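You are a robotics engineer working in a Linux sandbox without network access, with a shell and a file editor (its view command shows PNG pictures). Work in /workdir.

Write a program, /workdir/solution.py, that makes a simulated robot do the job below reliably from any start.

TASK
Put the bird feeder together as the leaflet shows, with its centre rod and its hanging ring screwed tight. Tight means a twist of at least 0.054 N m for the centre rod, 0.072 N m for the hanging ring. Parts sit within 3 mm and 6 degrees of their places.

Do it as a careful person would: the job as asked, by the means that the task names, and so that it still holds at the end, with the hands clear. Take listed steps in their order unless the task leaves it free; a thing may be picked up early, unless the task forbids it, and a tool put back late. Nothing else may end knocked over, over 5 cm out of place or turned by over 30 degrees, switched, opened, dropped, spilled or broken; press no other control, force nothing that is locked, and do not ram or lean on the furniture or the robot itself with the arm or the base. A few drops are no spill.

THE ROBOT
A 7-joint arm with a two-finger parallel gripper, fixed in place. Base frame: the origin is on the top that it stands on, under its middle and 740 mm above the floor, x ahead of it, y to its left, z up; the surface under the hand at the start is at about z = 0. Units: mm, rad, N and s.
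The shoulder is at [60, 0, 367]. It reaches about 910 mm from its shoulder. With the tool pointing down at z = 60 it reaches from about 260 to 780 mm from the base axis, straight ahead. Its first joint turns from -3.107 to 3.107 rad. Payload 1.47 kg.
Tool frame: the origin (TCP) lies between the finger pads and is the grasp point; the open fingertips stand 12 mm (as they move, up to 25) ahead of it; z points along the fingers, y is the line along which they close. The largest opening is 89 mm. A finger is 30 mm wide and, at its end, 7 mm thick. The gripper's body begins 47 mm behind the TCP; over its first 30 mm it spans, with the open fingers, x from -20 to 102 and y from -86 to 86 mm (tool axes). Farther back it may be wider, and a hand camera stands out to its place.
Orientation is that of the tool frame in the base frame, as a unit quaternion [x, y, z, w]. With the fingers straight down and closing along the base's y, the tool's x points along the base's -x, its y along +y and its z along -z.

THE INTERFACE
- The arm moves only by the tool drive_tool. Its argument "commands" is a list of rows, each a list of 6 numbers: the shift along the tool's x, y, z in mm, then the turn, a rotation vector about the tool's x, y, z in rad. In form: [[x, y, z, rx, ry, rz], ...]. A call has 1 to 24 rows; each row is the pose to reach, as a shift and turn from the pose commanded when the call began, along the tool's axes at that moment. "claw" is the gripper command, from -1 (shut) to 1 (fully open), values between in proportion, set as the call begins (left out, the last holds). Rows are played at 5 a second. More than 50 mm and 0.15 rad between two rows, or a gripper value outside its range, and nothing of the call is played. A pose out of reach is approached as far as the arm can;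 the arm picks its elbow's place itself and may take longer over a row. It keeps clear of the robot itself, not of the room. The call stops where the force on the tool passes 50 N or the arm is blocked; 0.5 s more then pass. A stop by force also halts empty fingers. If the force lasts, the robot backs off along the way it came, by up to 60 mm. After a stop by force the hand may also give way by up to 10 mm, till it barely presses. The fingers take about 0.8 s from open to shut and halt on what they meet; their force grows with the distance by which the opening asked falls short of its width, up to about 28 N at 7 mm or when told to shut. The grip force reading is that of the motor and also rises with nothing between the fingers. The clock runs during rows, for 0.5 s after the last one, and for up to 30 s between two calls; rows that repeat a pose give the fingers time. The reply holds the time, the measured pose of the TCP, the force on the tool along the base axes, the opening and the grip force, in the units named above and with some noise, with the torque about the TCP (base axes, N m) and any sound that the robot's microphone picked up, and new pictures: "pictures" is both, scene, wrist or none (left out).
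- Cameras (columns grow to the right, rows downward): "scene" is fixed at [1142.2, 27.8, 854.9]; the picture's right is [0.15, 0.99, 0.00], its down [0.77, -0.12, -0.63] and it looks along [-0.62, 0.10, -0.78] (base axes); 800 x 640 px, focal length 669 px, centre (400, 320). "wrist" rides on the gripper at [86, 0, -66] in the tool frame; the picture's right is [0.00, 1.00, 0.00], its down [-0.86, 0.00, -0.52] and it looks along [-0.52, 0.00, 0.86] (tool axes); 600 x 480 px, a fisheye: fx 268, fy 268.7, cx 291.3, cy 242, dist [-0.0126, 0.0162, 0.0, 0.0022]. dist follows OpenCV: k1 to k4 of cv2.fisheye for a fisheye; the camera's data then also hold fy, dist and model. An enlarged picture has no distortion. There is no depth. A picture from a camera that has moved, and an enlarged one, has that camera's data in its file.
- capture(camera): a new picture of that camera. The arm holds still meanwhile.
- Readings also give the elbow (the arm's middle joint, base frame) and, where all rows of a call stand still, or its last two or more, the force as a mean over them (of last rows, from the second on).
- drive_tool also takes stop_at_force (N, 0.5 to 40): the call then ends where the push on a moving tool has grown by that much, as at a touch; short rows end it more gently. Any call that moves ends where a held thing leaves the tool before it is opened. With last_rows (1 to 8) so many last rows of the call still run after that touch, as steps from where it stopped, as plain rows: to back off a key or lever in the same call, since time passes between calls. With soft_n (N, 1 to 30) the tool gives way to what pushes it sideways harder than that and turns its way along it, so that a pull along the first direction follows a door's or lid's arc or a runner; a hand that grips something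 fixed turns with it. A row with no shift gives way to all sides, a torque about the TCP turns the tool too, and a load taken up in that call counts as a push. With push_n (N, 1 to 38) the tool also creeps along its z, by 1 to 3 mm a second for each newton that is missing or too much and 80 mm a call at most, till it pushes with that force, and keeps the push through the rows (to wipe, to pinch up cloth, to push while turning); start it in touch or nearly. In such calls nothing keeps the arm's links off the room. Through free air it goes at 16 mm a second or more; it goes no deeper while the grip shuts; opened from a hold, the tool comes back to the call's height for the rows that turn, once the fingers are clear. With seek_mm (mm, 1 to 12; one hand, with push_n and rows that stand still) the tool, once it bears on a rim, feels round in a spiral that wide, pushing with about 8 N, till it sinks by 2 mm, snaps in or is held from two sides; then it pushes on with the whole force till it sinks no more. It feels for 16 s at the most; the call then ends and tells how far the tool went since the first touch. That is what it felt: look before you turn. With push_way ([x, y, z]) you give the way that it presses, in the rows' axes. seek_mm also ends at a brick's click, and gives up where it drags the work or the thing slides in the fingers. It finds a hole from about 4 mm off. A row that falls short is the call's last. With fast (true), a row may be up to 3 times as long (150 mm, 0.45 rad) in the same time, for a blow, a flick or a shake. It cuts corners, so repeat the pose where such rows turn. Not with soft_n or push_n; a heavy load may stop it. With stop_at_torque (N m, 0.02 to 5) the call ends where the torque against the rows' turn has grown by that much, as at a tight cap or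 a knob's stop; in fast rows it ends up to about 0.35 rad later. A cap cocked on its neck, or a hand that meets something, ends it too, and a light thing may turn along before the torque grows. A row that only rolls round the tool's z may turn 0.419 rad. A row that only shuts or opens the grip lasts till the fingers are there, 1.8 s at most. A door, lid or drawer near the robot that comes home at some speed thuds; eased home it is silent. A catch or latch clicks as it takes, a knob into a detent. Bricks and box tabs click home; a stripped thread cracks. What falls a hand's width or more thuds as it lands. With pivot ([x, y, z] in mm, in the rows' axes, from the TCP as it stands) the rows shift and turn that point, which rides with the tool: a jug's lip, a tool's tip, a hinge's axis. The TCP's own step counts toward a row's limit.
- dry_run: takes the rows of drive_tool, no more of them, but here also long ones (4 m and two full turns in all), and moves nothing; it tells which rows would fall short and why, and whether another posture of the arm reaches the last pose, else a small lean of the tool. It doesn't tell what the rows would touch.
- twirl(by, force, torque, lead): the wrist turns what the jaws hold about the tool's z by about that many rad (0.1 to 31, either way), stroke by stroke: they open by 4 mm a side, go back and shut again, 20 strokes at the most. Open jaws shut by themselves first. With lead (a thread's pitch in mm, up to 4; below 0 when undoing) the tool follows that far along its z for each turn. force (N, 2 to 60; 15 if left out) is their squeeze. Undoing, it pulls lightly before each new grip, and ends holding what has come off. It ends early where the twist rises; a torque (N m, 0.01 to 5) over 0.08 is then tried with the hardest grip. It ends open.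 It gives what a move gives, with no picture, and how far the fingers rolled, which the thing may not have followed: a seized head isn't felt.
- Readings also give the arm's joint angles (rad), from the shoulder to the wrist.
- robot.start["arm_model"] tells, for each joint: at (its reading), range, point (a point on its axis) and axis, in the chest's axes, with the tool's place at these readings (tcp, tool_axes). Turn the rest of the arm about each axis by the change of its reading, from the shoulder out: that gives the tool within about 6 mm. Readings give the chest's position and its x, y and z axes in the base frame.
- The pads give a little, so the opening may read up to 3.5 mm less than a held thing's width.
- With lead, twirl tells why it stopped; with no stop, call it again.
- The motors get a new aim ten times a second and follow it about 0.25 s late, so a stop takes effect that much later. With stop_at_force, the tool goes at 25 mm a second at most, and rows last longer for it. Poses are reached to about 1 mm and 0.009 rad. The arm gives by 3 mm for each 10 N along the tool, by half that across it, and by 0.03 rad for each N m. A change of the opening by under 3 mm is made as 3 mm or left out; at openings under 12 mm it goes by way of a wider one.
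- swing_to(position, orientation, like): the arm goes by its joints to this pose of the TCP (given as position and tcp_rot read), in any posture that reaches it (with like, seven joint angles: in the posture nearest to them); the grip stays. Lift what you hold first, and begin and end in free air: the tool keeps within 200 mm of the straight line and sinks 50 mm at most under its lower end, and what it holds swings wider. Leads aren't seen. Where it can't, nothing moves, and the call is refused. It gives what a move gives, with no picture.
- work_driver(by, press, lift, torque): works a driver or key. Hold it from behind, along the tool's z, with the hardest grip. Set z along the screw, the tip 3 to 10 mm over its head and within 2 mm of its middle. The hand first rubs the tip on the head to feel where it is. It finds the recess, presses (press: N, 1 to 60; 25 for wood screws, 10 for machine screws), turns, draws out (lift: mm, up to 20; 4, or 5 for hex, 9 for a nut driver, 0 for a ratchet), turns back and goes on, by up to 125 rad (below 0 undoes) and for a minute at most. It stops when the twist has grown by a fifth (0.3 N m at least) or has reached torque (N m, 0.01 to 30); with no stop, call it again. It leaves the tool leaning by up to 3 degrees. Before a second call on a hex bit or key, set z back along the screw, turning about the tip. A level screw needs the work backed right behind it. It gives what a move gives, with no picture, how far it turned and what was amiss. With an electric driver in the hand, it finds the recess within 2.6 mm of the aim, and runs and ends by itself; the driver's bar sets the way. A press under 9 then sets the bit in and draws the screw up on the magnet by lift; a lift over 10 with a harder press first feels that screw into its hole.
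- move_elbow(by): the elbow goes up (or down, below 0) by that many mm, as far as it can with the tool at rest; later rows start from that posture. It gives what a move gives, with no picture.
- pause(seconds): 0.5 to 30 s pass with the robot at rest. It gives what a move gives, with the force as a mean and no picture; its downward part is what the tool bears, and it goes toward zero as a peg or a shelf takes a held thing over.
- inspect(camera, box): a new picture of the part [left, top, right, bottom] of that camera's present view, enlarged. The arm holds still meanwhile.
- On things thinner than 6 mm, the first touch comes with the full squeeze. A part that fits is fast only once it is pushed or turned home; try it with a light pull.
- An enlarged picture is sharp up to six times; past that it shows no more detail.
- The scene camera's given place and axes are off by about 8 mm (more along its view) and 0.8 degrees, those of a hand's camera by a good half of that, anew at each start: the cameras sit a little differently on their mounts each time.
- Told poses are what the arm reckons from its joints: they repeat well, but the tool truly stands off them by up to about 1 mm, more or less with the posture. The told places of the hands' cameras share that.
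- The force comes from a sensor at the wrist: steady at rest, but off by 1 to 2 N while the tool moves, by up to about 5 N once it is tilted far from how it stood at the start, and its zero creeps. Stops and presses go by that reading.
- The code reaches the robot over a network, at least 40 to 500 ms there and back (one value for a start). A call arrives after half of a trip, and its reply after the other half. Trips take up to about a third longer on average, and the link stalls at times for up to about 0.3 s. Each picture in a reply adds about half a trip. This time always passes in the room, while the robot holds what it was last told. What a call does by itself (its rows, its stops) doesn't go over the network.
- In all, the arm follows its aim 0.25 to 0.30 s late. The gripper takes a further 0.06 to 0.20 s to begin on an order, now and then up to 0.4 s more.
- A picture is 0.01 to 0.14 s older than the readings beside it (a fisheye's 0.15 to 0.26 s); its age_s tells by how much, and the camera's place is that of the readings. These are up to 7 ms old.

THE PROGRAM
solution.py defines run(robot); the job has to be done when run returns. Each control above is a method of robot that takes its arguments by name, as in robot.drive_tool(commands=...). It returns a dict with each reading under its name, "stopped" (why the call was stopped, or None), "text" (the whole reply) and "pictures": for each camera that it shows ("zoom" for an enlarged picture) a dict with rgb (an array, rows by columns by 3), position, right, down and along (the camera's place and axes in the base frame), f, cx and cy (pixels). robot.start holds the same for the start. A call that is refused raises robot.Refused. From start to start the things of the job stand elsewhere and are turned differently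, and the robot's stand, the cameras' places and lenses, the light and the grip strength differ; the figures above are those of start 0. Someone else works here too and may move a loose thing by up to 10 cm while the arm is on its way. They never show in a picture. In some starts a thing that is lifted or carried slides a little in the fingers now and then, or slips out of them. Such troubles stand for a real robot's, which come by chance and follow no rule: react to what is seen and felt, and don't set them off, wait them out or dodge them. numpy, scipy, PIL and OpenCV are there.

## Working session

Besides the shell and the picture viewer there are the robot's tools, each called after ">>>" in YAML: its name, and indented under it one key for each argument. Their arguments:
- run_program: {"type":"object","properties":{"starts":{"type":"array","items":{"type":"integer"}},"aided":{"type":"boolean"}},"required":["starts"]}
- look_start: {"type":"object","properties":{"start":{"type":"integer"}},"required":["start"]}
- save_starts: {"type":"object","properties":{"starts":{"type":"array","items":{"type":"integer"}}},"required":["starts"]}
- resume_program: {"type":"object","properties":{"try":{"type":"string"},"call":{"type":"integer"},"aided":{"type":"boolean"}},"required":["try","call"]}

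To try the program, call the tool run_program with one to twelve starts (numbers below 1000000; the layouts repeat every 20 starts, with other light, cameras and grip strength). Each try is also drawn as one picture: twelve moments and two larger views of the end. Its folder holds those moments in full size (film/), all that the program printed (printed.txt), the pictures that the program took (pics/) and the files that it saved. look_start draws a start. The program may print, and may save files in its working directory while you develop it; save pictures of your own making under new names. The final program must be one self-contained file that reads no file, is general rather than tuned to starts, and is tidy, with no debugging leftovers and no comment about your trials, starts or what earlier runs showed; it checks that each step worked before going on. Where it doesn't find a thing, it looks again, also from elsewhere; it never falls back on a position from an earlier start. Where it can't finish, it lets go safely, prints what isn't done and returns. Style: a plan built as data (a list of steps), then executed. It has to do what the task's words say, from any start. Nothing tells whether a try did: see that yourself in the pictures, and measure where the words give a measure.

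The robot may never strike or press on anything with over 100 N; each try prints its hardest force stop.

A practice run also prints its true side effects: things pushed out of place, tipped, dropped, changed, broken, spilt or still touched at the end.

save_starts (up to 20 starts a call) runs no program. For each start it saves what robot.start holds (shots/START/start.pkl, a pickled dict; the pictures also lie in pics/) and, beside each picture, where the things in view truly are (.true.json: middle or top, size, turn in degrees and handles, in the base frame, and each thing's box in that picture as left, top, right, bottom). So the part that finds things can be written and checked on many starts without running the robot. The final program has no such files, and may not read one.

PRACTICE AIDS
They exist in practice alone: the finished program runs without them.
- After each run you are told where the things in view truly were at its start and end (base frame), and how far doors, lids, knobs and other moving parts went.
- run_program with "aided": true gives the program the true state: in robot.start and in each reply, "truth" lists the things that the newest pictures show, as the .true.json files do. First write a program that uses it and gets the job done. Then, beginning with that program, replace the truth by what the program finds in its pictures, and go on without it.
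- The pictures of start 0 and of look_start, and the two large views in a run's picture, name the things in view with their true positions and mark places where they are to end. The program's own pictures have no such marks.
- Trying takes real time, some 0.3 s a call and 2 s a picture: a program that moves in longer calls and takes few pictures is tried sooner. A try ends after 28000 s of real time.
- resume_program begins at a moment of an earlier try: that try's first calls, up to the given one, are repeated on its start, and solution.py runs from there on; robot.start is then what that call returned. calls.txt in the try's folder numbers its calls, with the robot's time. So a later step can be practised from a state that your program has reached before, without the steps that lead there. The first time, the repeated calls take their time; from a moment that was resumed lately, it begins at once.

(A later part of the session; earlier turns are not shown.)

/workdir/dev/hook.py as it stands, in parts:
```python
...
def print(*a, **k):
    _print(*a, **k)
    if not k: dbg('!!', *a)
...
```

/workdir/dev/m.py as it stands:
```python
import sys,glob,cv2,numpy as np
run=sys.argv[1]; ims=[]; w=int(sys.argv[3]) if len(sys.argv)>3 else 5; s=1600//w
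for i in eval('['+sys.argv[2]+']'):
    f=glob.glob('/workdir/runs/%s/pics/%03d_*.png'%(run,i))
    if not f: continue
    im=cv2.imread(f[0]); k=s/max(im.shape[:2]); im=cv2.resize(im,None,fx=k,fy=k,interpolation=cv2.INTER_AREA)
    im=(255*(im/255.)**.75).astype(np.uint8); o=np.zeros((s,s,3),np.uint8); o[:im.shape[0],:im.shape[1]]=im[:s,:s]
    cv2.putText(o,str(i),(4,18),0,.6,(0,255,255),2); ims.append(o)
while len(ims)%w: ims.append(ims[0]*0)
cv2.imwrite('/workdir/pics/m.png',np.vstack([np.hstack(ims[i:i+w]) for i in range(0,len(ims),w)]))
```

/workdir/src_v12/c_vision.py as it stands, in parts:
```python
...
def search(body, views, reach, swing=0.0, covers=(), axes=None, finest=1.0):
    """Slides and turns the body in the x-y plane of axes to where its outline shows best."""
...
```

View /workdir/pics/m2.png

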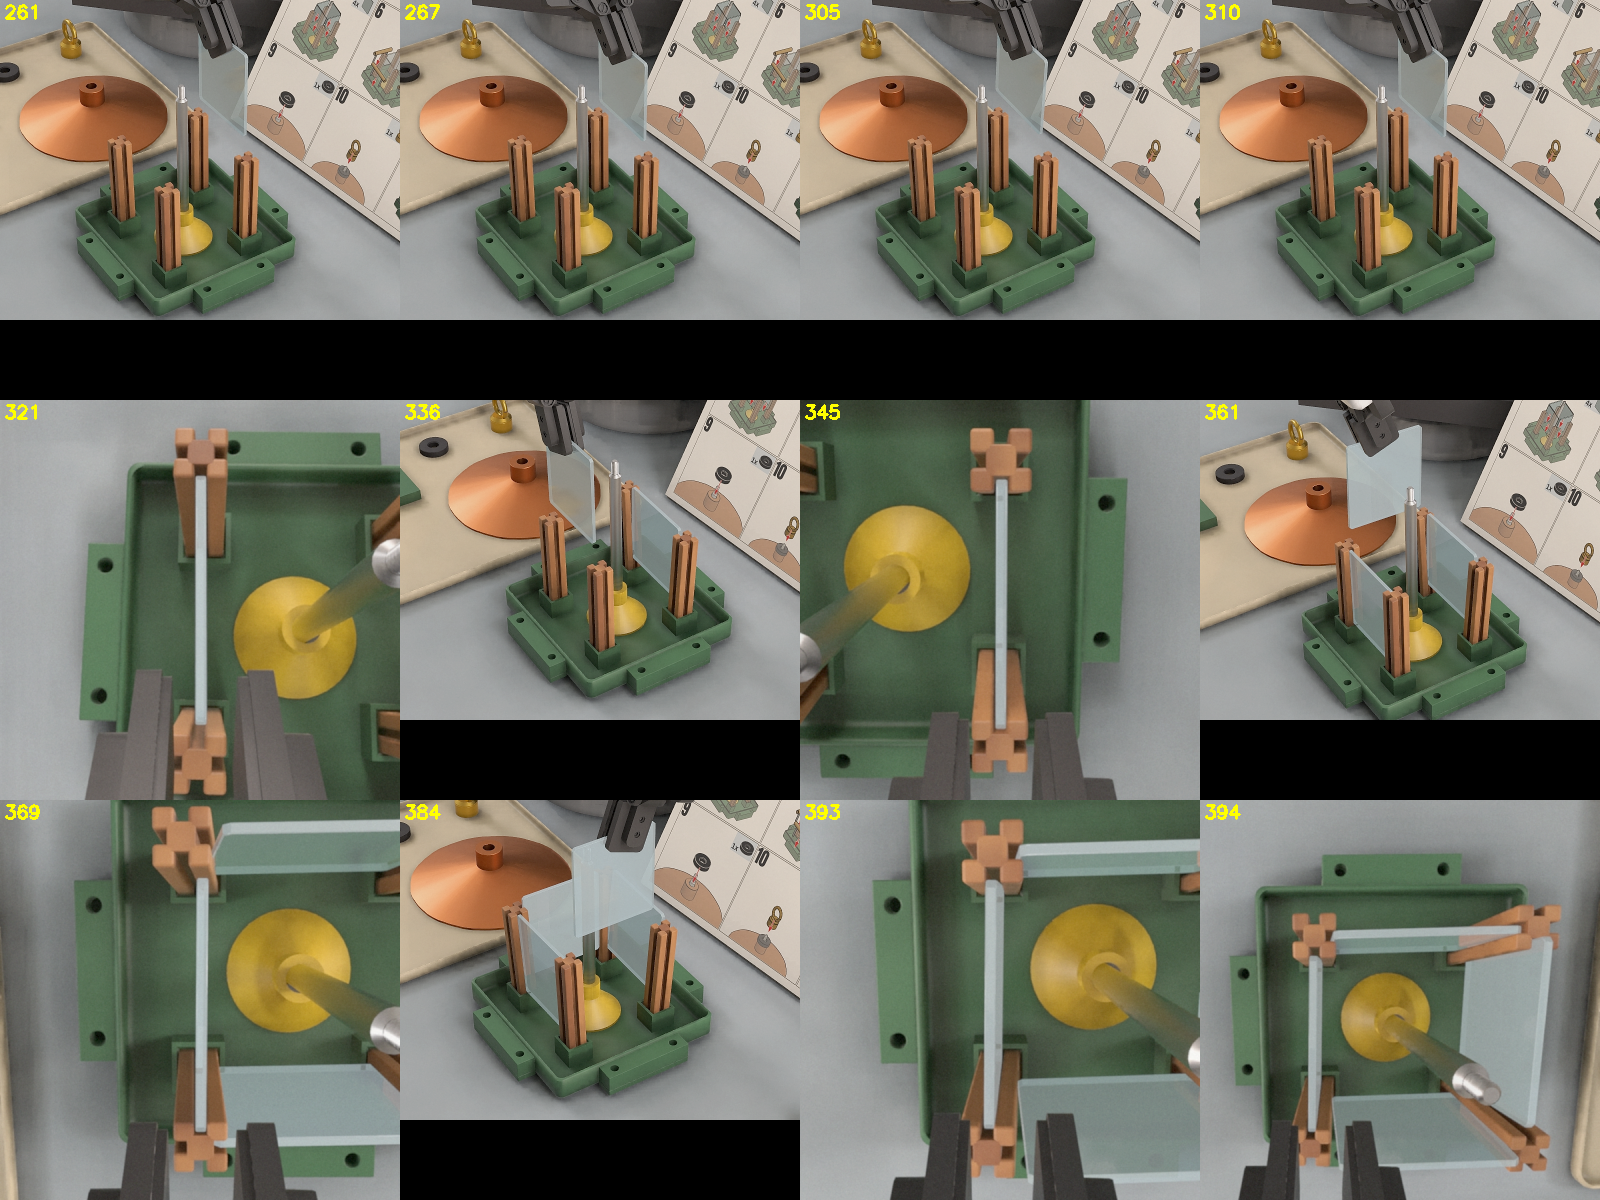

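View /workdir/pics/m.png

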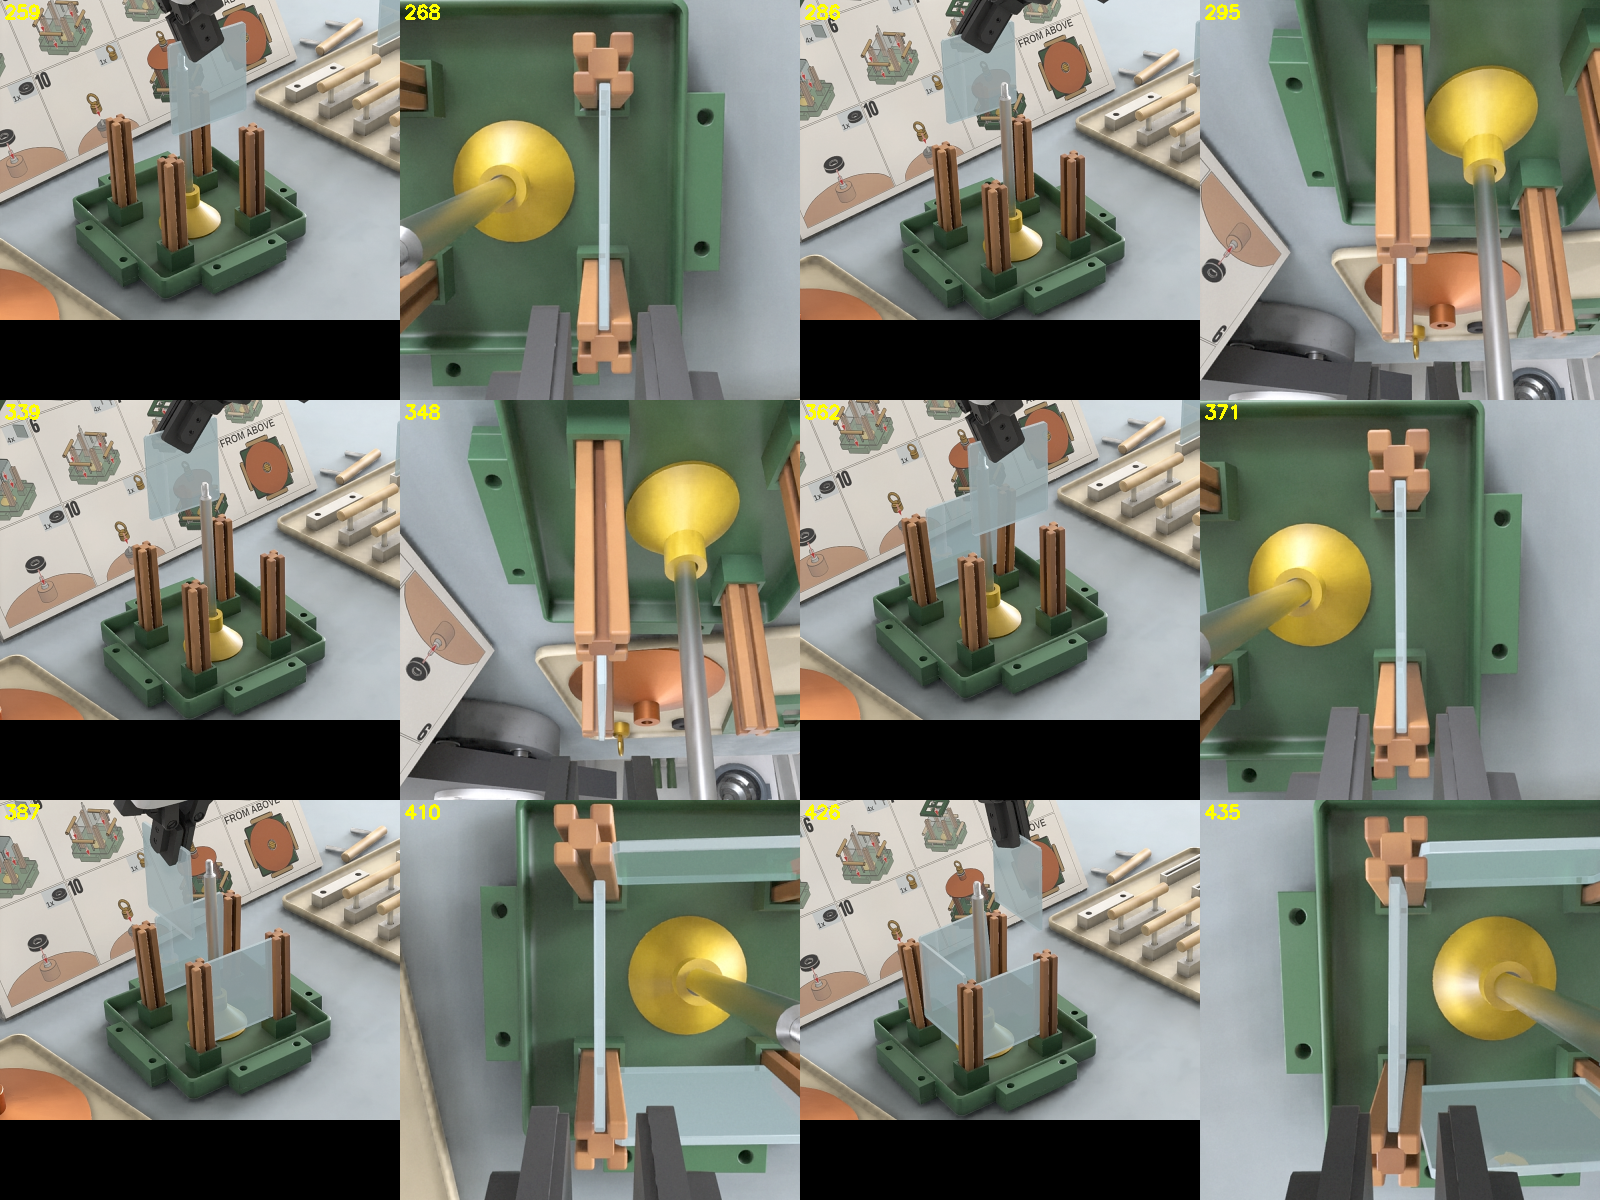

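```bash
cd /workdir; grep -n -A14 "plan pane 1" runs/034_start189/dbg.log | head -60; python3 - <<'E'
import glob,re,numpy as np
rows=[]
for f in sorted(glob.glob('runs/0[23]*/dbg.log')):
    if int(f[5:8])<25: continue
    last=None;cur=None
    for l in open(f):
        m=re.search(r'plan (\w+) ?(\d*) (\w+)',l)
        if m and 'replan' not in l: cur=(m.group(1),m.group(2),m.group(3)); n=0
        if cur and cur[0]=='pane' and cur[2] in('final','base'):
            if 'lower' in l: last=l.strip(); n+=1
            if 'above pane' in l and last:
                v=re.findall(r'-?\d+\.\d*',last[last.index('lower'):]); rows.append((f[5:20],cur[1],n,float(v[2]),v[3:6],l.strip())); last=None
h=np.array([r[3] for r in rows]); print(len(h),np.histogram(h,[-3,-1,0,1,2,3,4,6,8,10,12,14,20]))
for r in rows:
    if r[3]>3: print(r)
E
```

```text
109:#212 p49 plan pane 1 base grip 8 [735.78 295.22  94.47  45.  ]
110-#217 p51 follow rack 0.74 [-0.79  0.34  1.07  0.05]
111-#217 p51 above pane 1 0.96 [-0.5   0.51 -0.44] 0.93 1.9
112-#220 p51 gap 2.9 [-0.1 -0.3  0.8]
113-#222 p51 !! pane 1: the part slipped out of the fingers
114-#228 p53 follow rack 0.68 [ 0.92 -0.72  1.28 -0.04]
115-#228 p53 above pane 1 0.00 [0. 0. 0.] 0.00 2.0
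116-#228 p53   loose 0.41 [792.76 169.34   0.    45.2    0.  ] True
117-#228 p53   loose 0.35 [771.09 148.05   0.    44.77   0.  ] True
118-#228 p53   loose 0.36 [753.52 130.39   0.    44.88   0.  ] True
119-#228 p53   loose 0.90 [ 796.16  230.79   20.48 -125.14   99.41] True
120-#228 p53 spot pane 1 0.90 [ 796.16  230.79   20.48 -125.14   99.41]
121-#238 p56 study pane 1 0.98 [ 731.09  275.61    6.81 -125.08   79.93] [763.43 253.13  13.81] True
122-#238 p56 study pane 1 0.98 [ 731.09  275.62    6.81 -125.08   79.92] [763.43 253.14  13.81] True
123-#238 p56 !! pane 1: no grip is in reach
124:#238 p56 plan pane 1 base grip 6 [637.47 395.83  94.8   45.01]
125-#243 p58 follow rack 0.70 [-1.3   1.    0.35 -0.17]
126-#243 p58 above pane 1 0.93 [-0.13  0.8   0.22] 0.94 1.7
127-#246 p58 gap 2.9 [ 0.7 -0.6  0.4]
128-#252 p60 follow base 0.87 [ 0.19  0.    0.24 -0.01]
129-#253 p61 side view 0.93 [0.82 0.49 1.15] [-2.24  0.23 -1.  ]
130-#253 p61 merits [[17.0, 22.0], [20.0, 23.0], [12.0, 16.0], [18.0, -1.0], [24.0, 23.0], [12.0, -4.0], [20.0, 7.0], [14.0, -6.0], [20.0, 4.0], [9.0, 2.0], [14.0, 21.0], [6.0, 9.0], [15.0, 4.0], [3.0, -1.0], [6.0, 2.0]] [ 4.1  2.6  3.7  4.2  7.3  7.8 12.6 11.4  5.2  0.7  8.   3.   9.1  5.5]
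131-#253 p61 load 0.92 [-2.66  3.95 -0.21] [ 0.23 -0.07  0.51] ['0.94/134', '0.90/117']
132-#257 p61 lower [ 0.01  0.18 -0.78] [0.3 0.1 0.4]
133-#262 p63 follow base 0.93 [-0.09  0.12  0.27 -0.04]
134-#262 p63 above pane 1 0.91 [ 0.33  0.03 -0.33] 0.93 1.9
135:#262 p63 plan pane 1 final grip 3 [452.28  40.1  113.64  41.76]
136-#267 p65 follow base 0.83 [ 0.16  0.07  0.29 -0.05]
137-#267 p65 above pane 1 0.98 [0.12 0.17 0.02] 0.92 2.4
138-#270 p65 gap 2.9 [ 0.  -0.4  0. ]
139-#277 p67 follow base 0.78 [ 0.16 -0.35 -0.17 -0.02]
140-#278 p68 side view 0.94 [0.35 0.17 1.75] [-1.25  0.74 -2.04]
141-#278 p68 merits [[16.0, 23.0], [16.0, 27.0], [16.0, 23.0], [10.0, 19.0], [5.0, 2.0], [9.0, -1.0], [1.0, -5.0], [9.0, -1.0], [1.0, -3.0], [16.0, 23.0], [17.0, 7.0], [12.0, 6.0], [18.0, 8.0], [10.0, -1.0], [14.0, -2.0]] [ 0.1  0.   2.3  3.7  7.6  8.5 10.9 13.   0.6  2.7  5.3  2.9  8.1  7.3]
142-#278 p68 load 0.92 [-0.2  -0.72 -0.2 ] [-0.12 -0.33  0.08] ['0.92/165', '0.92/116']
143-#282 p68 lower [ 0.65 -0.03  0.56] [0.  0.1 0.3]
144-#287 p70 follow base 0.86 [ 0.01  0.32  0.12 -0.06]
145-#287 p70 above pane 1 0.98 [ 0.4  -0.12 -0.12] 0.89 2.0
146-#287 p70 !! == pane 1 call 287 real 1163
147-#296 p73 study pane 2 0.97 [ 731.11  275.6     6.72 -125.09   80.05] [763.46 253.12  13.63] True
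148-#296 p73 study pane 2 0.97 [ 731.11  275.6     6.72 -125.09   80.05] [763.47 253.12  13.63] True
149-#296 p73 !! pane 2: no grip is in reach
313 (array([  9,  37, 179,  31,  14,  26,  12,   2,   1,   1,   1,   0]), array([-3, -1,  0,  1,  2,  3,  4,  6,  8, 10, 12, 14, 20]))
('025_start23/dbg', '3', 1, 3.43, ['0.3', '0.1', '1.'], '#280 p70 above pane 3 0.98 [-0.09 -0.31 -0.17] 0.96 2.1')
('025_start31/dbg', '2', 1, 9.97, ['2.2', '0.8', '0.7'], '#256 p63 above pane 2 0.69 [-1.24  1.36  0.69] 0.91 7.1')
('025_start45/dbg', '1', 1, 3.94, ['-1.5', '-1.1', '2.3'], '#230 p56 above pane 1 1.00 [ 0.14 -0.19 -0.34] 1.00 2.0')
('025_start49/dbg', '2', 1, 3.71, ['-1.', '-0.2', '1.7'], '#279 p73 above pane 2 0.99 [-0.33  0.29 -0.47] 0.98 3.3')
('025_start52/dbg', '1', 11, 4.62, ['0.4', '0.5', '1.'], '#255 p56 above pane 1 0.91 [-0.04  0.25  0.41] 0.97 2.6')
('026_start62/dbg', '1', 1, 3.89, ['0.', '0.8', '1.8'], '#232 p56 above pane 1 0.99 [ 0.05 -0.23  0.11] 0.98 3.4')
('026_start62/dbg', '2', 1, 3.83, ['0.2', '-0.2', '1.'], '#255 p63 above pane 2 1.00 [ 0.41 -0.09 -0.18] 0.99 3.1')
('026_start62/dbg', '3', 1, 3.41, ['-0.3', '0.6', '1.4'], '#279 p70 above pane 3 1.00 [-0.47 -0.35  0.46] 0.99 2.0')
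('026_start62/dbg', '4', 1, 3.27, ['-0.8', '-0.2', '1.7'], '#303 p77 above pane 4 1.00 [ 0.32  0.01 -0.17] 0.99 2.6')
('026_start69/dbg', '2', 1, 4.11, ['-1.1', '-0.7', '0.5'], '#275 p70 above pane 2 1.00 [-0.11  0.19 -0.39] 0.99 1.6')
('026_start73/dbg', '1', 1, 4.7, ['-1.3', '-0.3', '1.7'], '#235 p56 above pane 1 1.00 [-0.09  0.47  0.03] 0.99 2.7')
('026_start73/dbg', '4', 1, 3.66, ['-1.1', '0.4', '0.6'], '#329 p84 above pane 4 1.00 [ 0.07  0.33 -0.05] 0.99 1.9')
('026_start76/dbg', '2', 1, 3.01, ['-0.2', '-0.1', '-0.8'], '#253 p63 above pane 2 1.00 [ 0.34 -0.    0.03] 1.00 2.2')
('026_start77/dbg', '3', 1, 6.46, ['0.7', '1.', '0.5'], '#298 p77 above pane 3 0.82 [-0.38 -0.59 -0.08] 0.82 2.2')
('027_start93/dbg', '1', 1, 4.41, ['-0.6', '0.1', '-0.4'], '#257 p63 above pane 1 1.00 [ 0.54 -0.53 -0.34] 1.00 2.0')
('027_start93/dbg', '1', 1, 3.08, ['0.', '0.1', '1.'], '#282 p70 above pane 1 1.00 [ 0.92 -0.71 -0.19] 0.97 2.2')
('028_start120/db', '3', 1, 3.55, ['0.', '-1.', '0.2'], '#319 p80 above pane 3 0.95 [ 0.07 -0.05  0.06] 0.95 2.2')
('028_start125/db', '1', 1, 4.11, ['-1.', '-0.6', '-0.3'], '#233 p56 above pane 1 1.00 [ 0.77  0.05 -0.1 ] 0.99 2.1')
('028_start125/db', '2', 1, 3.25, ['-0.5', '-0.3', '-0.6'], '#280 p70 above pane 2 1.00 [ 0.44 -0.4  -0.41] 0.99 2.0')
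('028_start134/db', '2', 1, 4.36, ['0.', '-0.3', '0.5'], '#256 p63 above pane 2 0.89 [ 0.14  0.32 -0.35] 0.85 2.0')
('028_start96/dbg', '3', 1, 3.65, ['0.2', '0.2', '0.3'], '#281 p70 above pane 3 0.98 [-0.03  0.32  0.14] 0.97 2.4')
('029_start120/db', '3', 1, 3.24, ['-0.4', '-0.9', '0.2'], '#357 p76 above pane 3 0.95 [-0.06 -0.34 -0.24] 0.94 1.9')
('029_start128/db', '4', 1, 11.82, ['0.8', '1.3', '-1.6'], '#307 p77 above pane 4 0.94 [-0.72 -0.14  1.62] 0.99 2.6')
('029_start145/db', '1', 1, 3.14, ['-1.3', '-0.1', '1.1'], '#230 p56 above pane 1 0.96 [-0.02  0.3  -0.58] 0.95 2.4')
('029_start145/db', '2', 1, 3.52, ['-1.4', '-0.5', '1.5'], '#277 p70 above pane 2 0.96 [-0.24  0.19 -0.58] 0.96 1.9')
('029_start145/db', '4', 1, 3.21, ['-0.5', '0.8', '1.7'], '#324 p84 above pane 4 0.91 [ 0.24  0.04 -0.33] 0.89 4.9')
('029_start149/db', '4', 1, 3.51, ['-0.6', '0.8', '0.2'], '#327 p84 above pane 4 0.99 [-0.42 -0.68 -0.07] 1.00 3.4')
('029_start153/db', '1', 1, 4.79, ['-0.7', '-0.3', '1.2'], '#242 p58 above pane 1 1.00 [-0.37  0.42 -0.38] 1.00 1.9')
('030_start150/db', '2', 1, 3.5, ['-0.6', '-0.5', '0.'], '#258 p63 above pane 2 1.00 [ 1.01 -0.52 -0.03] 0.97 2.3')
('030_start154/db', '3', 1, 6.95, ['-0.7', '-0.1', '0.9'], '#296 p76 above pane 3 0.96 [ 0.71 -0.15 -0.61] 0.95 2.0')
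('030_start165/db', '2', 1, 4.4, ['-2.', '0.1', '2.6'], '#293 p73 above pane 2 1.00 [ 0.41  0.6  -0.25] 0.99 2.2')
('030_start165/db', '4', 1, 4.63, ['-0.6', '0.9', '2.2'], '#340 p87 above pane 4 1.00 [ 1.27  0.53 -0.24] 0.98 3.5')
('034_start162/db', '1', 1, 3.26, ['-0.3', '0.1', '-0.4'], '#244 p59 above pane 1 0.99 [ 0.14 -0.44  0.08] 0.97 3.8')
('034_start162/db', '2', 1, 3.7, ['-0.2', '0.1', '0.'], '#267 p66 above pane 2 0.97 [ 0.11 -0.03  0.16] 0.97 3.8')
('034_start162/db', '3', 1, 4.25, ['-0.5', '1.', '1.3'], '#291 p73 above pane 3 0.99 [ 0.21  0.39 -0.31] 0.93 10.5')
('034_start162/db', '4', 1, 3.33, ['-1.2', '1.1', '1.6'], '#315 p80 above pane 4 1.00 [ 0.34 -0.07 -0.35] 0.98 3.8')
('034_start184/db', '2', 1, 3.31, ['0.1', '0.7', '0.5'], '#258 p63 above pane 2 0.95 [ 0.55  0.27 -0.22] 0.92 2.6')
('034_start185/db', '1', 1, 3.62, ['0.2', '1.4', '-1.6'], '#233 p56 above pane 1 1.00 [ 0.08 -0.75  0.01] 1.00 1.8')
('034_start189/db', '2', 1, 3.36, ['-0.5', '-0.2', '1.9'], '#321 p80 above pane 2 0.92 [ 0.59  0.45 -0.08] 0.95 2.4')
('034_start189/db', '4', 1, 4.05, ['0.', '0.', '1.2'], '#478 p124 above pane 4 0.99 [ 0.58 -0.13  0.26] 0.98 4.2')
('034_start193/db', '4', 6, 3.01, ['0.4', '-1.1', '1.8'], '#336 p84 above pane 4 0.99 [-0.51 -0.78  0.06] 0.99 3.5')
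('036_start230/db', '3', 1, 4.75, ['-0.3', '2.3', '-0.9'], '#356 p89 above pane 3 1.00 [-0.57 -1.02 -0.55] 0.96 2.0')
('036_start248/db', '1', 90, 12.11, ['-0.2', '0.7', '-0.9'], '#478 p82 above pane 1 0.31 [-0.51 -0.09  0.25] 0.35 5.0')
```

```bash
cd /workdir; cat build.sh b; cat dev/hook.py; sed -n 55,66p src/b_shapes.py; sed -n 40,56p src/b_shapes.py
```

```text
#!/bin/bash
# build.sh            -> final program;  build.sh dev [extra.py] -> with development hooks
cd /workdir
if [ "$1" = dev ]; then cat src/*.py dev/hook.py $2 > solution.py; else cat src/*.py | grep -v '^\s*dbg(' > solution.py; fi
python3 -m py_compile solution.py && wc -l solution.py; rm -rf __pycache__
#!/bin/bash
# ./b LAST [resume state]
cd /workdir; printf 'LAST = "%s"\nRESUME = "%s"\n' "$1" "${2:+/workdir/runs/$2}" > /tmp/cfg.py; ./build.sh dev "dev/x1.py /tmp/cfg.py"


# ======== development hooks (not part of the final program)
import pickle as _pk, time as _time, traceback as _tb, sys as _sys
np.set_printoptions(precision=2, suppress=True, linewidth=220)
_LOG = []; _CALLS = [0]; _STATE = {}
def xyz(T): return np.r_[T[:3, 3], np.degrees(heading(T)), np.degrees(lean(T))].round(2)
class _Robot:
    def __init__(s, r): s.r = r; s.start = r.start; s.Refused = r.Refused; s.f = open('calls.log', 'w')
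    def __getattr__(s, name):
        def call(**k):
            t = _time.time(); a = getattr(s.r, name)(**k); _CALLS[0] += 1
            if a.get('truth'): _STATE['truth'] = a['truth']
            kk = {x: y for x, y in k.items() if x not in ('commands', 'like', 'orientation')}
            extra = [l for l in a['text'].split('\n') if l.split(':')[0] not in ('time', 'position', 'tcp_rot', 'ft_force', 'moment', 'finger_gap', 'grasp_force', 'joint angles', 'elbow', 'chest position', 'chest axes', "joints allow a turn about the tool's z of")] if name not in ('inspect', 'capture') else ''
            if name in ('inspect', 'capture'): print(_CALLS[0], name, kk, 'pic', len(_LOG), file=s.f, flush=True)
            else: print(_CALLS[0], name, kk, len(k.get('commands', ())), np.array(k['commands'][-1]) if 'commands' in k else '', '->', a.get('time'), a.get('position'), 'f', a.get('ft_force'), 'm', a.get('moment'), 'gap', a.get('finger_gap'), 'q', np.array(a.get('joint angles', [])), extra, '%.1fs' % (_time.time() - t), file=s.f, flush=True)
            return a
        return call
_view_init = View.__init__
def _init(self, picture, tool=None, mount=None, *a, **k):
    _view_init(self, picture, tool, mount, *a, **k)
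    arm = _STATE.get('arm'); space = _STATE.get('space')
    self.index = len(_LOG)
    _LOG.append(dict(pic=picture, tint=self.tint, tool=tool, mount=mount, call=_CALLS[0], opening=arm and arm.opening, truth=_STATE.get('truth'),
                     held=arm and arm.held and (_kind(arm.held), arm.held.pose.copy()),
                     things=space and {n: b.pose.copy() for n, b in space.things.items()}, at=arm and arm.tool, scene=arm and arm.scene and arm.scene.pose))
    with open('log.stream', 'ab') as f: _pk.dump(_LOG[-1], f)
    if len(_LOG) > 8: _LOG[-1] = None
View.__init__ = _init
def _kind(body): return [k for k, v in SHAPES.items() if v is body.shape][0]
_space_init = Space.__init__
def _sinit(self, arm): _space_init(self, arm); _STATE.update(arm=arm, space=self)
Space.__init__ = _sinit
_DBG = open('dbg.log', 'w')
def dbg(*a): _print('#%d' % (_CALLS[0] + _STATE.get('call0', 0)), 'p%d' % (len(_LOG) - 1), *a, file=_DBG, flush=True)
_print = print
def print(*a, **k):
    _print(*a, **k)
    if not k: dbg('!!', *a)
_run = run
def run(robot):
    t = _time.time()
    try:
        (dev_main if 'dev_main' in globals() else _run)(_Robot(robot))
    except Exception:
        _tb.print_exc(file=_sys.stdout); _tb.print_exc(file=_DBG); _DBG.flush()
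    finally:
        sp = _STATE.get('space')
        _pk.dump(dict(things=sp and {n: b.pose for n, b in sp.things.items()}, mount=sp and sp.arm.mount), open('log.pkl', 'wb'))
        print('calls', _CALLS[0], 'pictures', len(_LOG), 'real %.0f s' % (_time.time() - t), 'cpu %.0f s' % _time.process_time(), 'MB %.0f' % (__import__('resource').getrusage(0).ru_maxrss / 1e3))
            notch = carry(side, [(7.9, 2.2, z), (4.2, 2.2, z), (4.2, -2.2, z), (7.9, -2.2, z)])
            shape.lines += list(zip(notch, notch[1:]))
    return shape


def pane_shape():
    shape = Shape(clear=True)
    shape.block((-35.5, -1.5, 0), (35.5, 1.5, 80))
    return shape


def perch_shape():
    shape.round((0, 0, brim), (0, 0, shoulder), radius, neck)
    shape.round((0, 0, shoulder), (0, 0, top), neck, rims=(False, True))
    shape.circle((0, 0, top), 5.6)
    return shape


def post_shape():
    shape = Shape(flat=True)
    shape.block((-4.2, -4.2, 0), (4.2, 4.2, 100), seen=False)
    for side in map(spin, QUARTERS):
        shape.block((2.2, 2.2, 0), (7.9, 7.9, 100), side, seen=False)
        path = carry(side, [(7.9, 2.2, 0), (7.9, 7.9, 0), (2.2, 7.9, 0)])
        shape.lines += [(point, point + 100 * UP) for point in path]
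        shape.lines += [(path[k] + z * UP, path[k + 1] + z * UP) for k in (0, 1) for z in (0, 100)]
        for z in (0, 100):
            notch = carry(side, [(7.9, 2.2, z), (4.2, 2.2, z), (4.2, -2.2, z), (7.9, -2.2, z)])
            shape.lines += list(zip(notch, notch[1:]))
```

```bash
cd /workdir; cat dev/x1.py; cat src/z_run.py; grep -n "dbg" src/[a-d]*.py; cat src/c_vision.py | sed -n 1,300p
```

```text
def _save(job, tag):
    _pk.dump(dict(things={n: b.pose for n, b in job.things.items()}, mount=job.arm.mount, tint=job.arm.tint, feeder=job.sight.feeder, call=_CALLS[0] + _STATE.get('call0', 0),
                  wrist={k: v for k, v in _LOG[0]['pic'].items()}, scene=job.arm.scene.pose, scene_pic=_STATE['scene_pic']), open('state_%s.pkl' % tag.replace(' ', ''), 'wb'))
    dbg('==', tag, 'call', _CALLS[0] + _STATE.get('call0', 0), 'real %.0f' % (_time.time() - _T0))
_T0 = _time.time()
def dev_main(robot):
    if RESUME:
        st = _pk.load(open(RESUME, 'rb')); robot.start.setdefault('pictures', {})['wrist'] = st['wrist']; _STATE['call0'] = st['call']
    job = Job(robot)
    if RESUME:
        job.things.update({n: Body(SHAPES[kind_of(n)], p) for n, p in st['things'].items()}); job.arm.mount = st['mount']; job.arm.tint = st['tint']; job.sight.feeder[:] = st['feeder']; _STATE['scene_pic'] = st['scene_pic']; job.arm.scene = View(st['scene_pic']); job.arm.scene.pose = st['scene']
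    else:
        job.survey(); _STATE['scene_pic'] = _LOG[job.arm.scene.index]['pic']; _save(job, 'survey')
    for step in PLAN:
        if LAST == 'survey': return
        if step.name not in job.sight.feeder:
            job.fit(step); _save(job, step.name)
            if step.name == LAST: return
    print('review', job.sight.review())


def run(robot):
    job = Job(robot)
    undone = [step.name for step in PLAN]
    try:
        job.survey()
        for step in PLAN:
            job.fit(step)
            undone.remove(step.name)
        undone = job.sight.review()
    except (Trouble, robot.Refused) as trouble:
        print(f"stopped: {trouble}")
        job.leave(undone[0] if undone else None)
    print(f"not done: {', '.join(undone)}" if undone else "the feeder is complete")
src/c_vision.py:238:    dbg("merits", merits.round(0).tolist(), np.array([norm(fit.vertices - fits[0].vertices, axis=1).max() for fit in fits[1:]]).round(1)) if len(rivals) > 1 and margins.max() > -4 else 0
src/d_arm.py:362:                dbg("swing refused", xyz(tool), angles)

# ---------------------------------------------------------------- seeing

class View:
    """A picture with the pose of its camera (x right, y down, z ahead).

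    tint is the table's colour in it; slack tells by how much its place may be off against the other pictures'.
    """

    def __init__(self, picture, tool=None, mount=None, covers=(), tint=(-0.08, 0.08, 0)):
        self.rgb, self.tint, self.slack = picture["rgb"], tint, 0.0
        self.focal = np.array([picture["f"], picture.get("fy", picture["f"])])
        self.middle = np.array([picture["cx"], picture["cy"]])
        self.bend = picture.get("dist") if picture.get("model") == "fisheye" else None
        self.size = np.array(self.rgb.shape[1::-1])
        self.tool, self.covers = tool, list(covers)
        self.pose = told_pose(picture) if tool is None else tool @ mount
        self.tones = np.sqrt(self.rgb.astype(np.float32) + 4) * 16
        self.tones *= 170 / np.percentile(self.tones, 75)
        self.cache = {}
        self.open = self.inside(np.dstack(np.meshgrid(*map(np.arange, self.size)))).astype(np.float32)

    @property
    def eye(self):
        return self.pose[:3, 3]

    def pixels(self, local):
        """Picture places of points given in the camera's frame."""
        if self.bend is None:
            flat = local[..., :2] / np.maximum(local[..., 2:], 1e-3)
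        else:
            out = norm(local[..., :2], axis=-1, keepdims=True) + 1e-9
            angle = np.arctan2(out, local[..., 2:])
            flat = local[..., :2] / out * angle * np.polyval([*self.bend[::-1], 1], angle ** 2)
        return self.middle + self.focal * flat

    def project(self, points):
        return self.pixels((points - self.eye) @ self.pose[:3, :3])

    def inside(self, pixels, margin=4):
        within = ((pixels > margin) & (pixels < self.size - 1 - margin)).all(-1)
        if self.bend is not None:
            within &= norm(pixels - self.middle, axis=-1) < 1.07 * self.focal[0] - margin
        return within

    def scale(self, point):
        """Pixels to a millimetre at a point."""
        offset = point - self.eye
        return self.focal[0] / max(norm(offset) if self.bend is not None else offset @ self.pose[:3, 2], 1.0)

    def blurred(self, sigma):
        sigma = round(max(sigma, 0.8), 1)
        if sigma not in self.cache:
            self.cache[sigma] = cv2.GaussianBlur(self.tones, (0, 0), sigma)
        return self.cache[sigma]

    def colours(self):
        """Red and blue against green, and the brightness against the picture's, as logarithms."""
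        logs = np.log(cv2.GaussianBlur(self.rgb.astype(np.float32), (0, 0), 1.0) + 6)
        green = logs[..., 1:2]
        return np.concatenate([logs[..., [0, 2]] - green, green - np.percentile(green, 65)], -1)

    def likeness(self, kind):
        """From 0 to 1, how much each pixel has the colour of a kind of part."""
        if kind not in self.cache:
            middle, spread = COLOURS[kind]
            self.cache[kind] = np.exp(-0.5 * (((self.colours() - self.tint - middle) / spread) ** 2).sum(-1)).astype(np.float32)
        return self.cache[kind]

    def without(self, bodies):
        """A copy in which a search passes over the bodies; of a clear one, only over its outline."""
        view = copy.copy(self)
        view.open = self.open.copy()
        for body in (*self.covers, *bodies):
            for solid in body.shape.solids:
                local = carry(inv(self.pose) @ body.pose, solid.points)
                local = local[local[:, 2] > 0.3 * norm(local, axis=1)]
                if len(local) > 2 and solid.vertices[:, 2].max() > body.shape.floor:
                    hull = cv2.convexHull(self.pixels(local).round().astype(np.int32))
                    cv2.polylines(view.open, [hull], True, 0, 5 if body.shape.clear else 2)
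                    if not body.shape.clear:
                        cv2.fillConvexPoly(view.open, hull, 0)
        return view

    def sees(self, points, covers=()):
        seen = self.inside(self.project(points))
        for body in (*self.covers, *covers):
            if not body.shape.clear and seen.any():
                seen[seen] = ~body.hides(points[seen], self.eye)
        return seen


def told_pose(picture):
    u, _, v = np.linalg.svd(np.array([picture["right"], picture["down"], picture["along"]]).T)
    return pose(picture["position"], u @ v)


def sample(image, pixels):
    """The image's values at any array of picture places."""
    flat = np.clip(pixels, -1e4, 1e4).reshape(-1, 2).astype(np.float32)
    grid = np.resize(flat, (len(flat) // 2048 + 1, 2048, 2))
    values = cv2.remap(image, grid, None, cv2.INTER_LINEAR, borderMode=cv2.BORDER_REPLICATE)
    return values.reshape(grid.shape[0] * 2048, -1)[:len(flat)].reshape(*pixels.shape[:-1], -1)


def visible_edges(body, view, covers, spacing=6.0):
    """The body's edge points that the view shows, so many pixels apart or more, with their normals in the picture."""
    eye, step = carry(inv(body.pose), view.eye), max(spacing / view.scale(body.centre), 0.8)
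    points, ways = body.shape.outline(eye, step)
    shown = ~body.shape.hides(points, eye)
    points, ways = carry(body.pose, points[shown]), ways[shown] @ body.pose[:3, :3].T
    course = (view.project(points + 0.1 * step * ways) - view.project(points)) / 0.1
    shares = np.minimum(norm(course, axis=1) / spacing, 1) * view.sees(points, covers)
    kept = np.diff(np.cumsum(shares).round(), prepend=0) > 0
    return points[kept], unit(course[kept])[:, ::-1] * (-1, 1)


@dataclass
class Match:
    """Edge points of a body and where one view shows edges next to them."""
    points: np.ndarray
    normals: np.ndarray
    pixels: np.ndarray
    weights: np.ndarray
    scale: float

    def misses(self, view, points):
        return ((view.project(points) - self.pixels) * self.normals).sum(-1) / self.scale


def match_edges(body, view, covers, window):
    points, normals = visible_edges(body, view, covers)
    scale = view.scale(body.centre)
    if not len(points):
        return Match(points, normals, normals, np.zeros(0), scale)
    pixels, reach = view.project(points), max(window * scale, 1.5)
    steps = np.arange(-reach - 1, reach + 1.01, 0.5)
    across = pixels[:, None] + steps[:, None] * normals[:, None]
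    course = (normals[:, ::-1] * (1, -1))[:, None]
    profile = np.mean([sample(view.blurred(0.8), across + k * course) for k in (-2, 0, 2)], 0)
    slope, steps = norm(profile[:, 2:] - profile[:, :-2], axis=2), steps[1:-1]
    peaks = (slope[:, 1:-1] >= slope[:, 2:]) & (slope[:, 1:-1] >= slope[:, :-2])
    merit = peaks * np.sqrt(slope[:, 1:-1]) * np.exp(-0.85 * (steps[1:-1] / reach) ** 2)
    best, rows = merit.argmax(1) + 1, np.arange(len(points))
    before, top, after = (slope[rows, best + k] for k in (-1, 0, 1))
    offset = steps[best] + np.clip(0.25 * (before - after) / np.minimum(before - 2 * top + after, -1e-6), -0.3, 0.3)
    weights = np.clip((top - 1.8) / 4, 0, 1) * (merit.max(1) > 0)
    return Match(points, normals, pixels + offset[:, None] * normals, weights, scale)


def edge_hits(body, view, covers, within=0.6):
    """For each visible point of the body's outline, whether the picture has an edge there; and its normal."""
    match = match_edges(body, view, covers, 2 * within + view.slack / 2)
    shifts = view.slack * plane_grid((1, 1), 1 / 3).reshape(-1, 3)[:, :2] if view.slack else np.zeros((1, 2))
    near = abs(match.misses(view, match.points) - shifts @ match.normals.T) < max(within, 0.8 / match.scale)
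    return max(np.minimum(2 * match.weights, 1) * near, key=np.sum), match.normals


def borne_out(body, views, covers=(), within=0.6):
    return np.concatenate([edge_hits(body, view, covers, within)[0] for view in views])


def evidence(body, view, covers):
    """The outline's points that a picture bears out, less the others. Many that run the same way count as a few."""
    hits, normals = edge_hits(body, view, covers)
    return ((2 * hits - 1) * np.minimum(14 / (abs(normals @ normals.T) > 0.97).sum(1), 1)).sum()


def support(body, views, covers=(), within=0.6):
    """The share of the body's visible outline that the pictures bear out."""
    hits = borne_out(body, views, covers, within)
    return hits.sum() / max(len(hits), 25)


def fit_outlines(sightings, placed, size, windows, first=None):
    """Fits some numbers, each expected near 0 with a spread of 1, to edges in pictures.

    sightings holds (shape, view, covers); placed(numbers) gives the pose of each shape.
    first holds the poses at which edges are sought the first time, if other than these.
    """
    change = np.zeros(size)
    for window in windows:
        poses, first = first or placed(change), None
        matches = [match_edges(Body(shape, at), view, covers, window) for (shape, view, covers), at in zip(sightings, poses)]
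        points = [carry(inv(at), match.points) for at, match in zip(poses, matches)]
        trust = np.concatenate([match.weights * min(1.0, 40 / (len(match.points) + 1)) for match in matches]) / 0.2 ** 2
        if len(trust) < 6:
            break

        def misses(numbers):
            return np.concatenate([match.misses(view, carry(at, local)) for match, (_, view, _), at, local
                                   in zip(matches, sightings, placed(numbers), points)])

        for _ in range(4):
            miss = misses(change)
            slopes = np.array([(misses(change + 1e-3 * step) - miss) / 1e-3 for step in np.eye(size)]).T
            weights = trust / (1 + (miss / max(0.35 * window, np.median(abs(miss)))) ** 2)
            change -= np.linalg.solve(slopes.T * weights @ slopes + np.eye(size), slopes.T @ (weights * miss) + change)
    return change


def nudge(numbers, freedom):
    change = numbers * np.array(freedom, float)
    return pose(change[:3], change[3:])


def refine(body, views, freedom, covers=(), axes=None, windows=(1.6, 1.1, 0.8, 0.6)):
    """The body, moved to fit the pictures.

    freedom holds the expected errors in three shifts and three turns along axes;
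    these are the base frame's, at the body's middle, if left out.
    """
    axes = pose(body.centre) if axes is None else axes

    def moved(numbers):
        return axes @ nudge(numbers[:6], freedom) @ inv(axes) @ body.pose

    def placed(numbers):
        at = moved(numbers)
        return [shifted(at, view.slack * view.pose[:3, :2] @ shift) for view, shift in zip(views, numbers[6:].reshape(-1, 2))]

    sightings = [(body.shape, view, covers) for view in views]
    return Body(body.shape, moved(fit_outlines(sightings, placed, 6 + 2 * len(views), windows)))


def best_fit(body, rivals, views, freedom, covers, axes=None, lead=12):
    """The body as fitted where it is, and its support.

    A rival place wins if it fits worse in no view, and better by a margin that grows, up to lead, the less likely it is.
    """
    axes = pose(body.centre) if axes is None else axes
    fits = [refine(start, views, freedom, covers, axes) for start in (body, *rivals)]
    merits = np.array([[evidence(fit, view, covers) for view in views] for fit in fits])
    gains = merits - merits[0]
    changes = [inv(axes) @ fit.pose @ inv(body.pose) @ axes for fit in fits]
    surprises = np.array([norm(np.r_[change[:3, 3], turn_of(change)] / freedom) ** 2 for change in changes])
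    margins = gains.sum(1) + 2 * np.minimum(gains, 0).sum(1) - np.clip(1.5 * (surprises - surprises[0]), 4, lead)
    dbg("merits", merits.round(0).tolist(), np.array([norm(fit.vertices - fits[0].vertices, axis=1).max() for fit in fits[1:]]).round(1)) if len(rivals) > 1 and margins.max() > -4 else 0
    best = fits[margins.argmax() if margins.max() > 0 else 0]
    return best, support(best, views, covers)


def refit(body, views, freedom, covers, reach, swing):
    """Fits a body anew around its place; one that leans a little is also tried upright."""
    upright = [Body(body.shape, level(body.pose, body.pose[2, 3]))] if 0.002 < lean(body.pose) < 0.05 else []
    rivals = [search(start, views, reach, swing, covers, finest=0.7) for start in (body, *upright)]
    return best_fit(body, rivals, views, freedom, covers)


def contrasts(body, views, covers, shifts, step):
    """For each shift of the body and each point of its outline, how strongly the picture changes across it."""
    columns = [np.zeros((len(shifts), 1))]
    for view in views:
        reach = max(0.6 * step * view.scale(body.centre), 1.2)
        points, normals = visible_edges(body, view, covers, max(7.0, 2 * reach))
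        if len(points):
            pixels, image = view.project(points + shifts[:, None]), view.blurred(0.45 * reach)
            change = norm(sample(image, pixels + reach * normals) - sample(image, pixels - reach * normals), axis=2)
            columns.append(change / (change + 14) * sample(view.open, pixels)[..., 0])
    return np.hstack(columns)


def turned(body, pivot, rotation):
    return Body(body.shape, pose(pivot, rotation) @ pose(-pivot) @ body.pose)


def best_of(bodies, views, covers, shifts, step):
    """Of some bodies, each tried at some shifts, the one whose outline shows best."""
    best = -np.inf, None
    for body in bodies:
        merits = (contrasts(body, views, covers, shifts, step) - 0.25).sum(1)
        best = max(best, (merits.max(), Body(body.shape, shifted(body.pose, shifts[merits.argmax()]))), key=score)
    return best[1]


def grid(reach, step):
    count = int(np.ceil(reach / step - 1e-6))
    return np.arange(-count, count + 1) * step


def plane_grid(reach, step):
    x, y = np.meshgrid(grid(reach[0], step), grid(reach[1], step))
    return np.stack([x, y, 0 * x], -1)


def search(body, views, reach, swing=0.0, covers=(), axes=None, finest=1.0):
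    """Slides and turns the body in the x-y plane of axes to where its outline shows best."""
    axes = pose(body.centre) if axes is None else axes
    pivot, step = carry(inv(body.pose), axes[:3, 3]), max(finest, reach / 10, body.shape.radius * swing / 24)
    while True:
        turns = [turned(body, carry(body.pose, pivot), angle * axes[:3, 2]) for angle in grid(swing, 1.5 * step / body.shape.radius)]
        body = best_of(turns, views, covers, plane_grid((reach, reach), step).reshape(-1, 3) @ axes[:3, :3].T, step)
        if step <= finest:
            return body
        reach, swing = 1.5 * step, min(swing, 2 * step / body.shape.radius)
        step = max(finest, step / 2.5)


def at_best_range(body, view, reach):
    """Moves the body toward the camera or away from it, to where its outline has the size that the picture shows."""
```

```bash
cd /workdir; python3 - <<'E'
import cv2,numpy as np
def g(r,i,box=None):
    im=cv2.imread(f'runs/037_start{r}/pics/{i:03d}_zoom.png')
    if box: im=im[box[1]:box[3],box[0]:box[2]]
    im=cv2.resize(im,(660,660),interpolation=cv2.INTER_CUBIC); im=(255*(im/255.)**.8).astype(np.uint8)
    cv2.putText(im,f'{r} {i}',(4,18),0,.6,(0,255,255),2); return im
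cv2.imwrite('pics/m.png',np.vstack([np.hstack([g(1009,321),g(1009,394,(100,100,580,580))]),np.hstack([g(1009,346,(100,100,560,560)),g(1005,372,(60,100,520,560))])]))
E
```

```text
(no output)
```

View /workdir/pics/m.png

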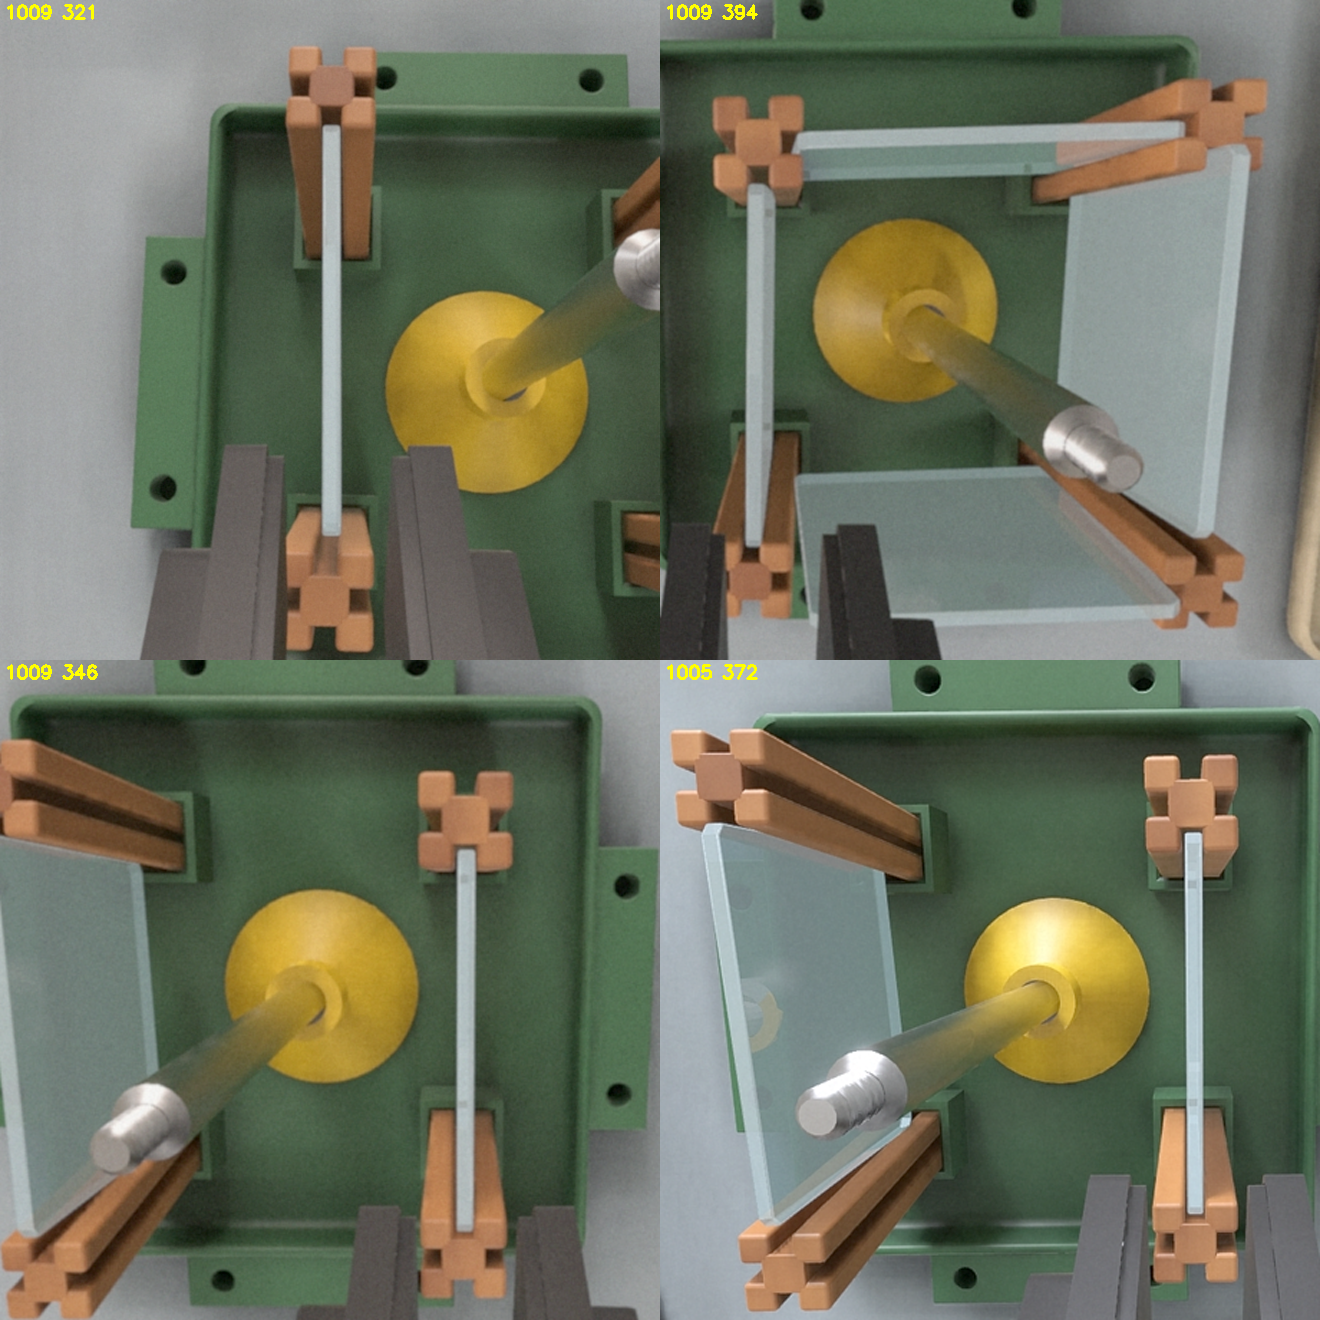

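```bash
cd /workdir; ls runs/037_start1013/film; ls runs/037_start1013/pics | grep png | sed 's/_zoom.png//' | sort -n | awk '$1>520' | head -60 | tr '\n' ' '; python3 dev/m.py 037_start1013 "*range(545,640)" 6
```

```text
00_0s.png
01_72s.png
02_139s.png
03_222s.png
04_348s.png
05_539s.png
06_832s.png
07_1028s.png
08_1274s.png
09_1618s.png
10_2148s.png
11_2513s.png
521 522 527 536 537 538 546 547 552 560 561 562 570 571 574 582 585 589 592 595 598 601 604 608 611 615 618 621 625 628 631 634 637 640 644 648 651 654 657 660 664 667 670 673 676 679 682 686 689 692 695 698 701 704 707 711 715 718 721 724 
```

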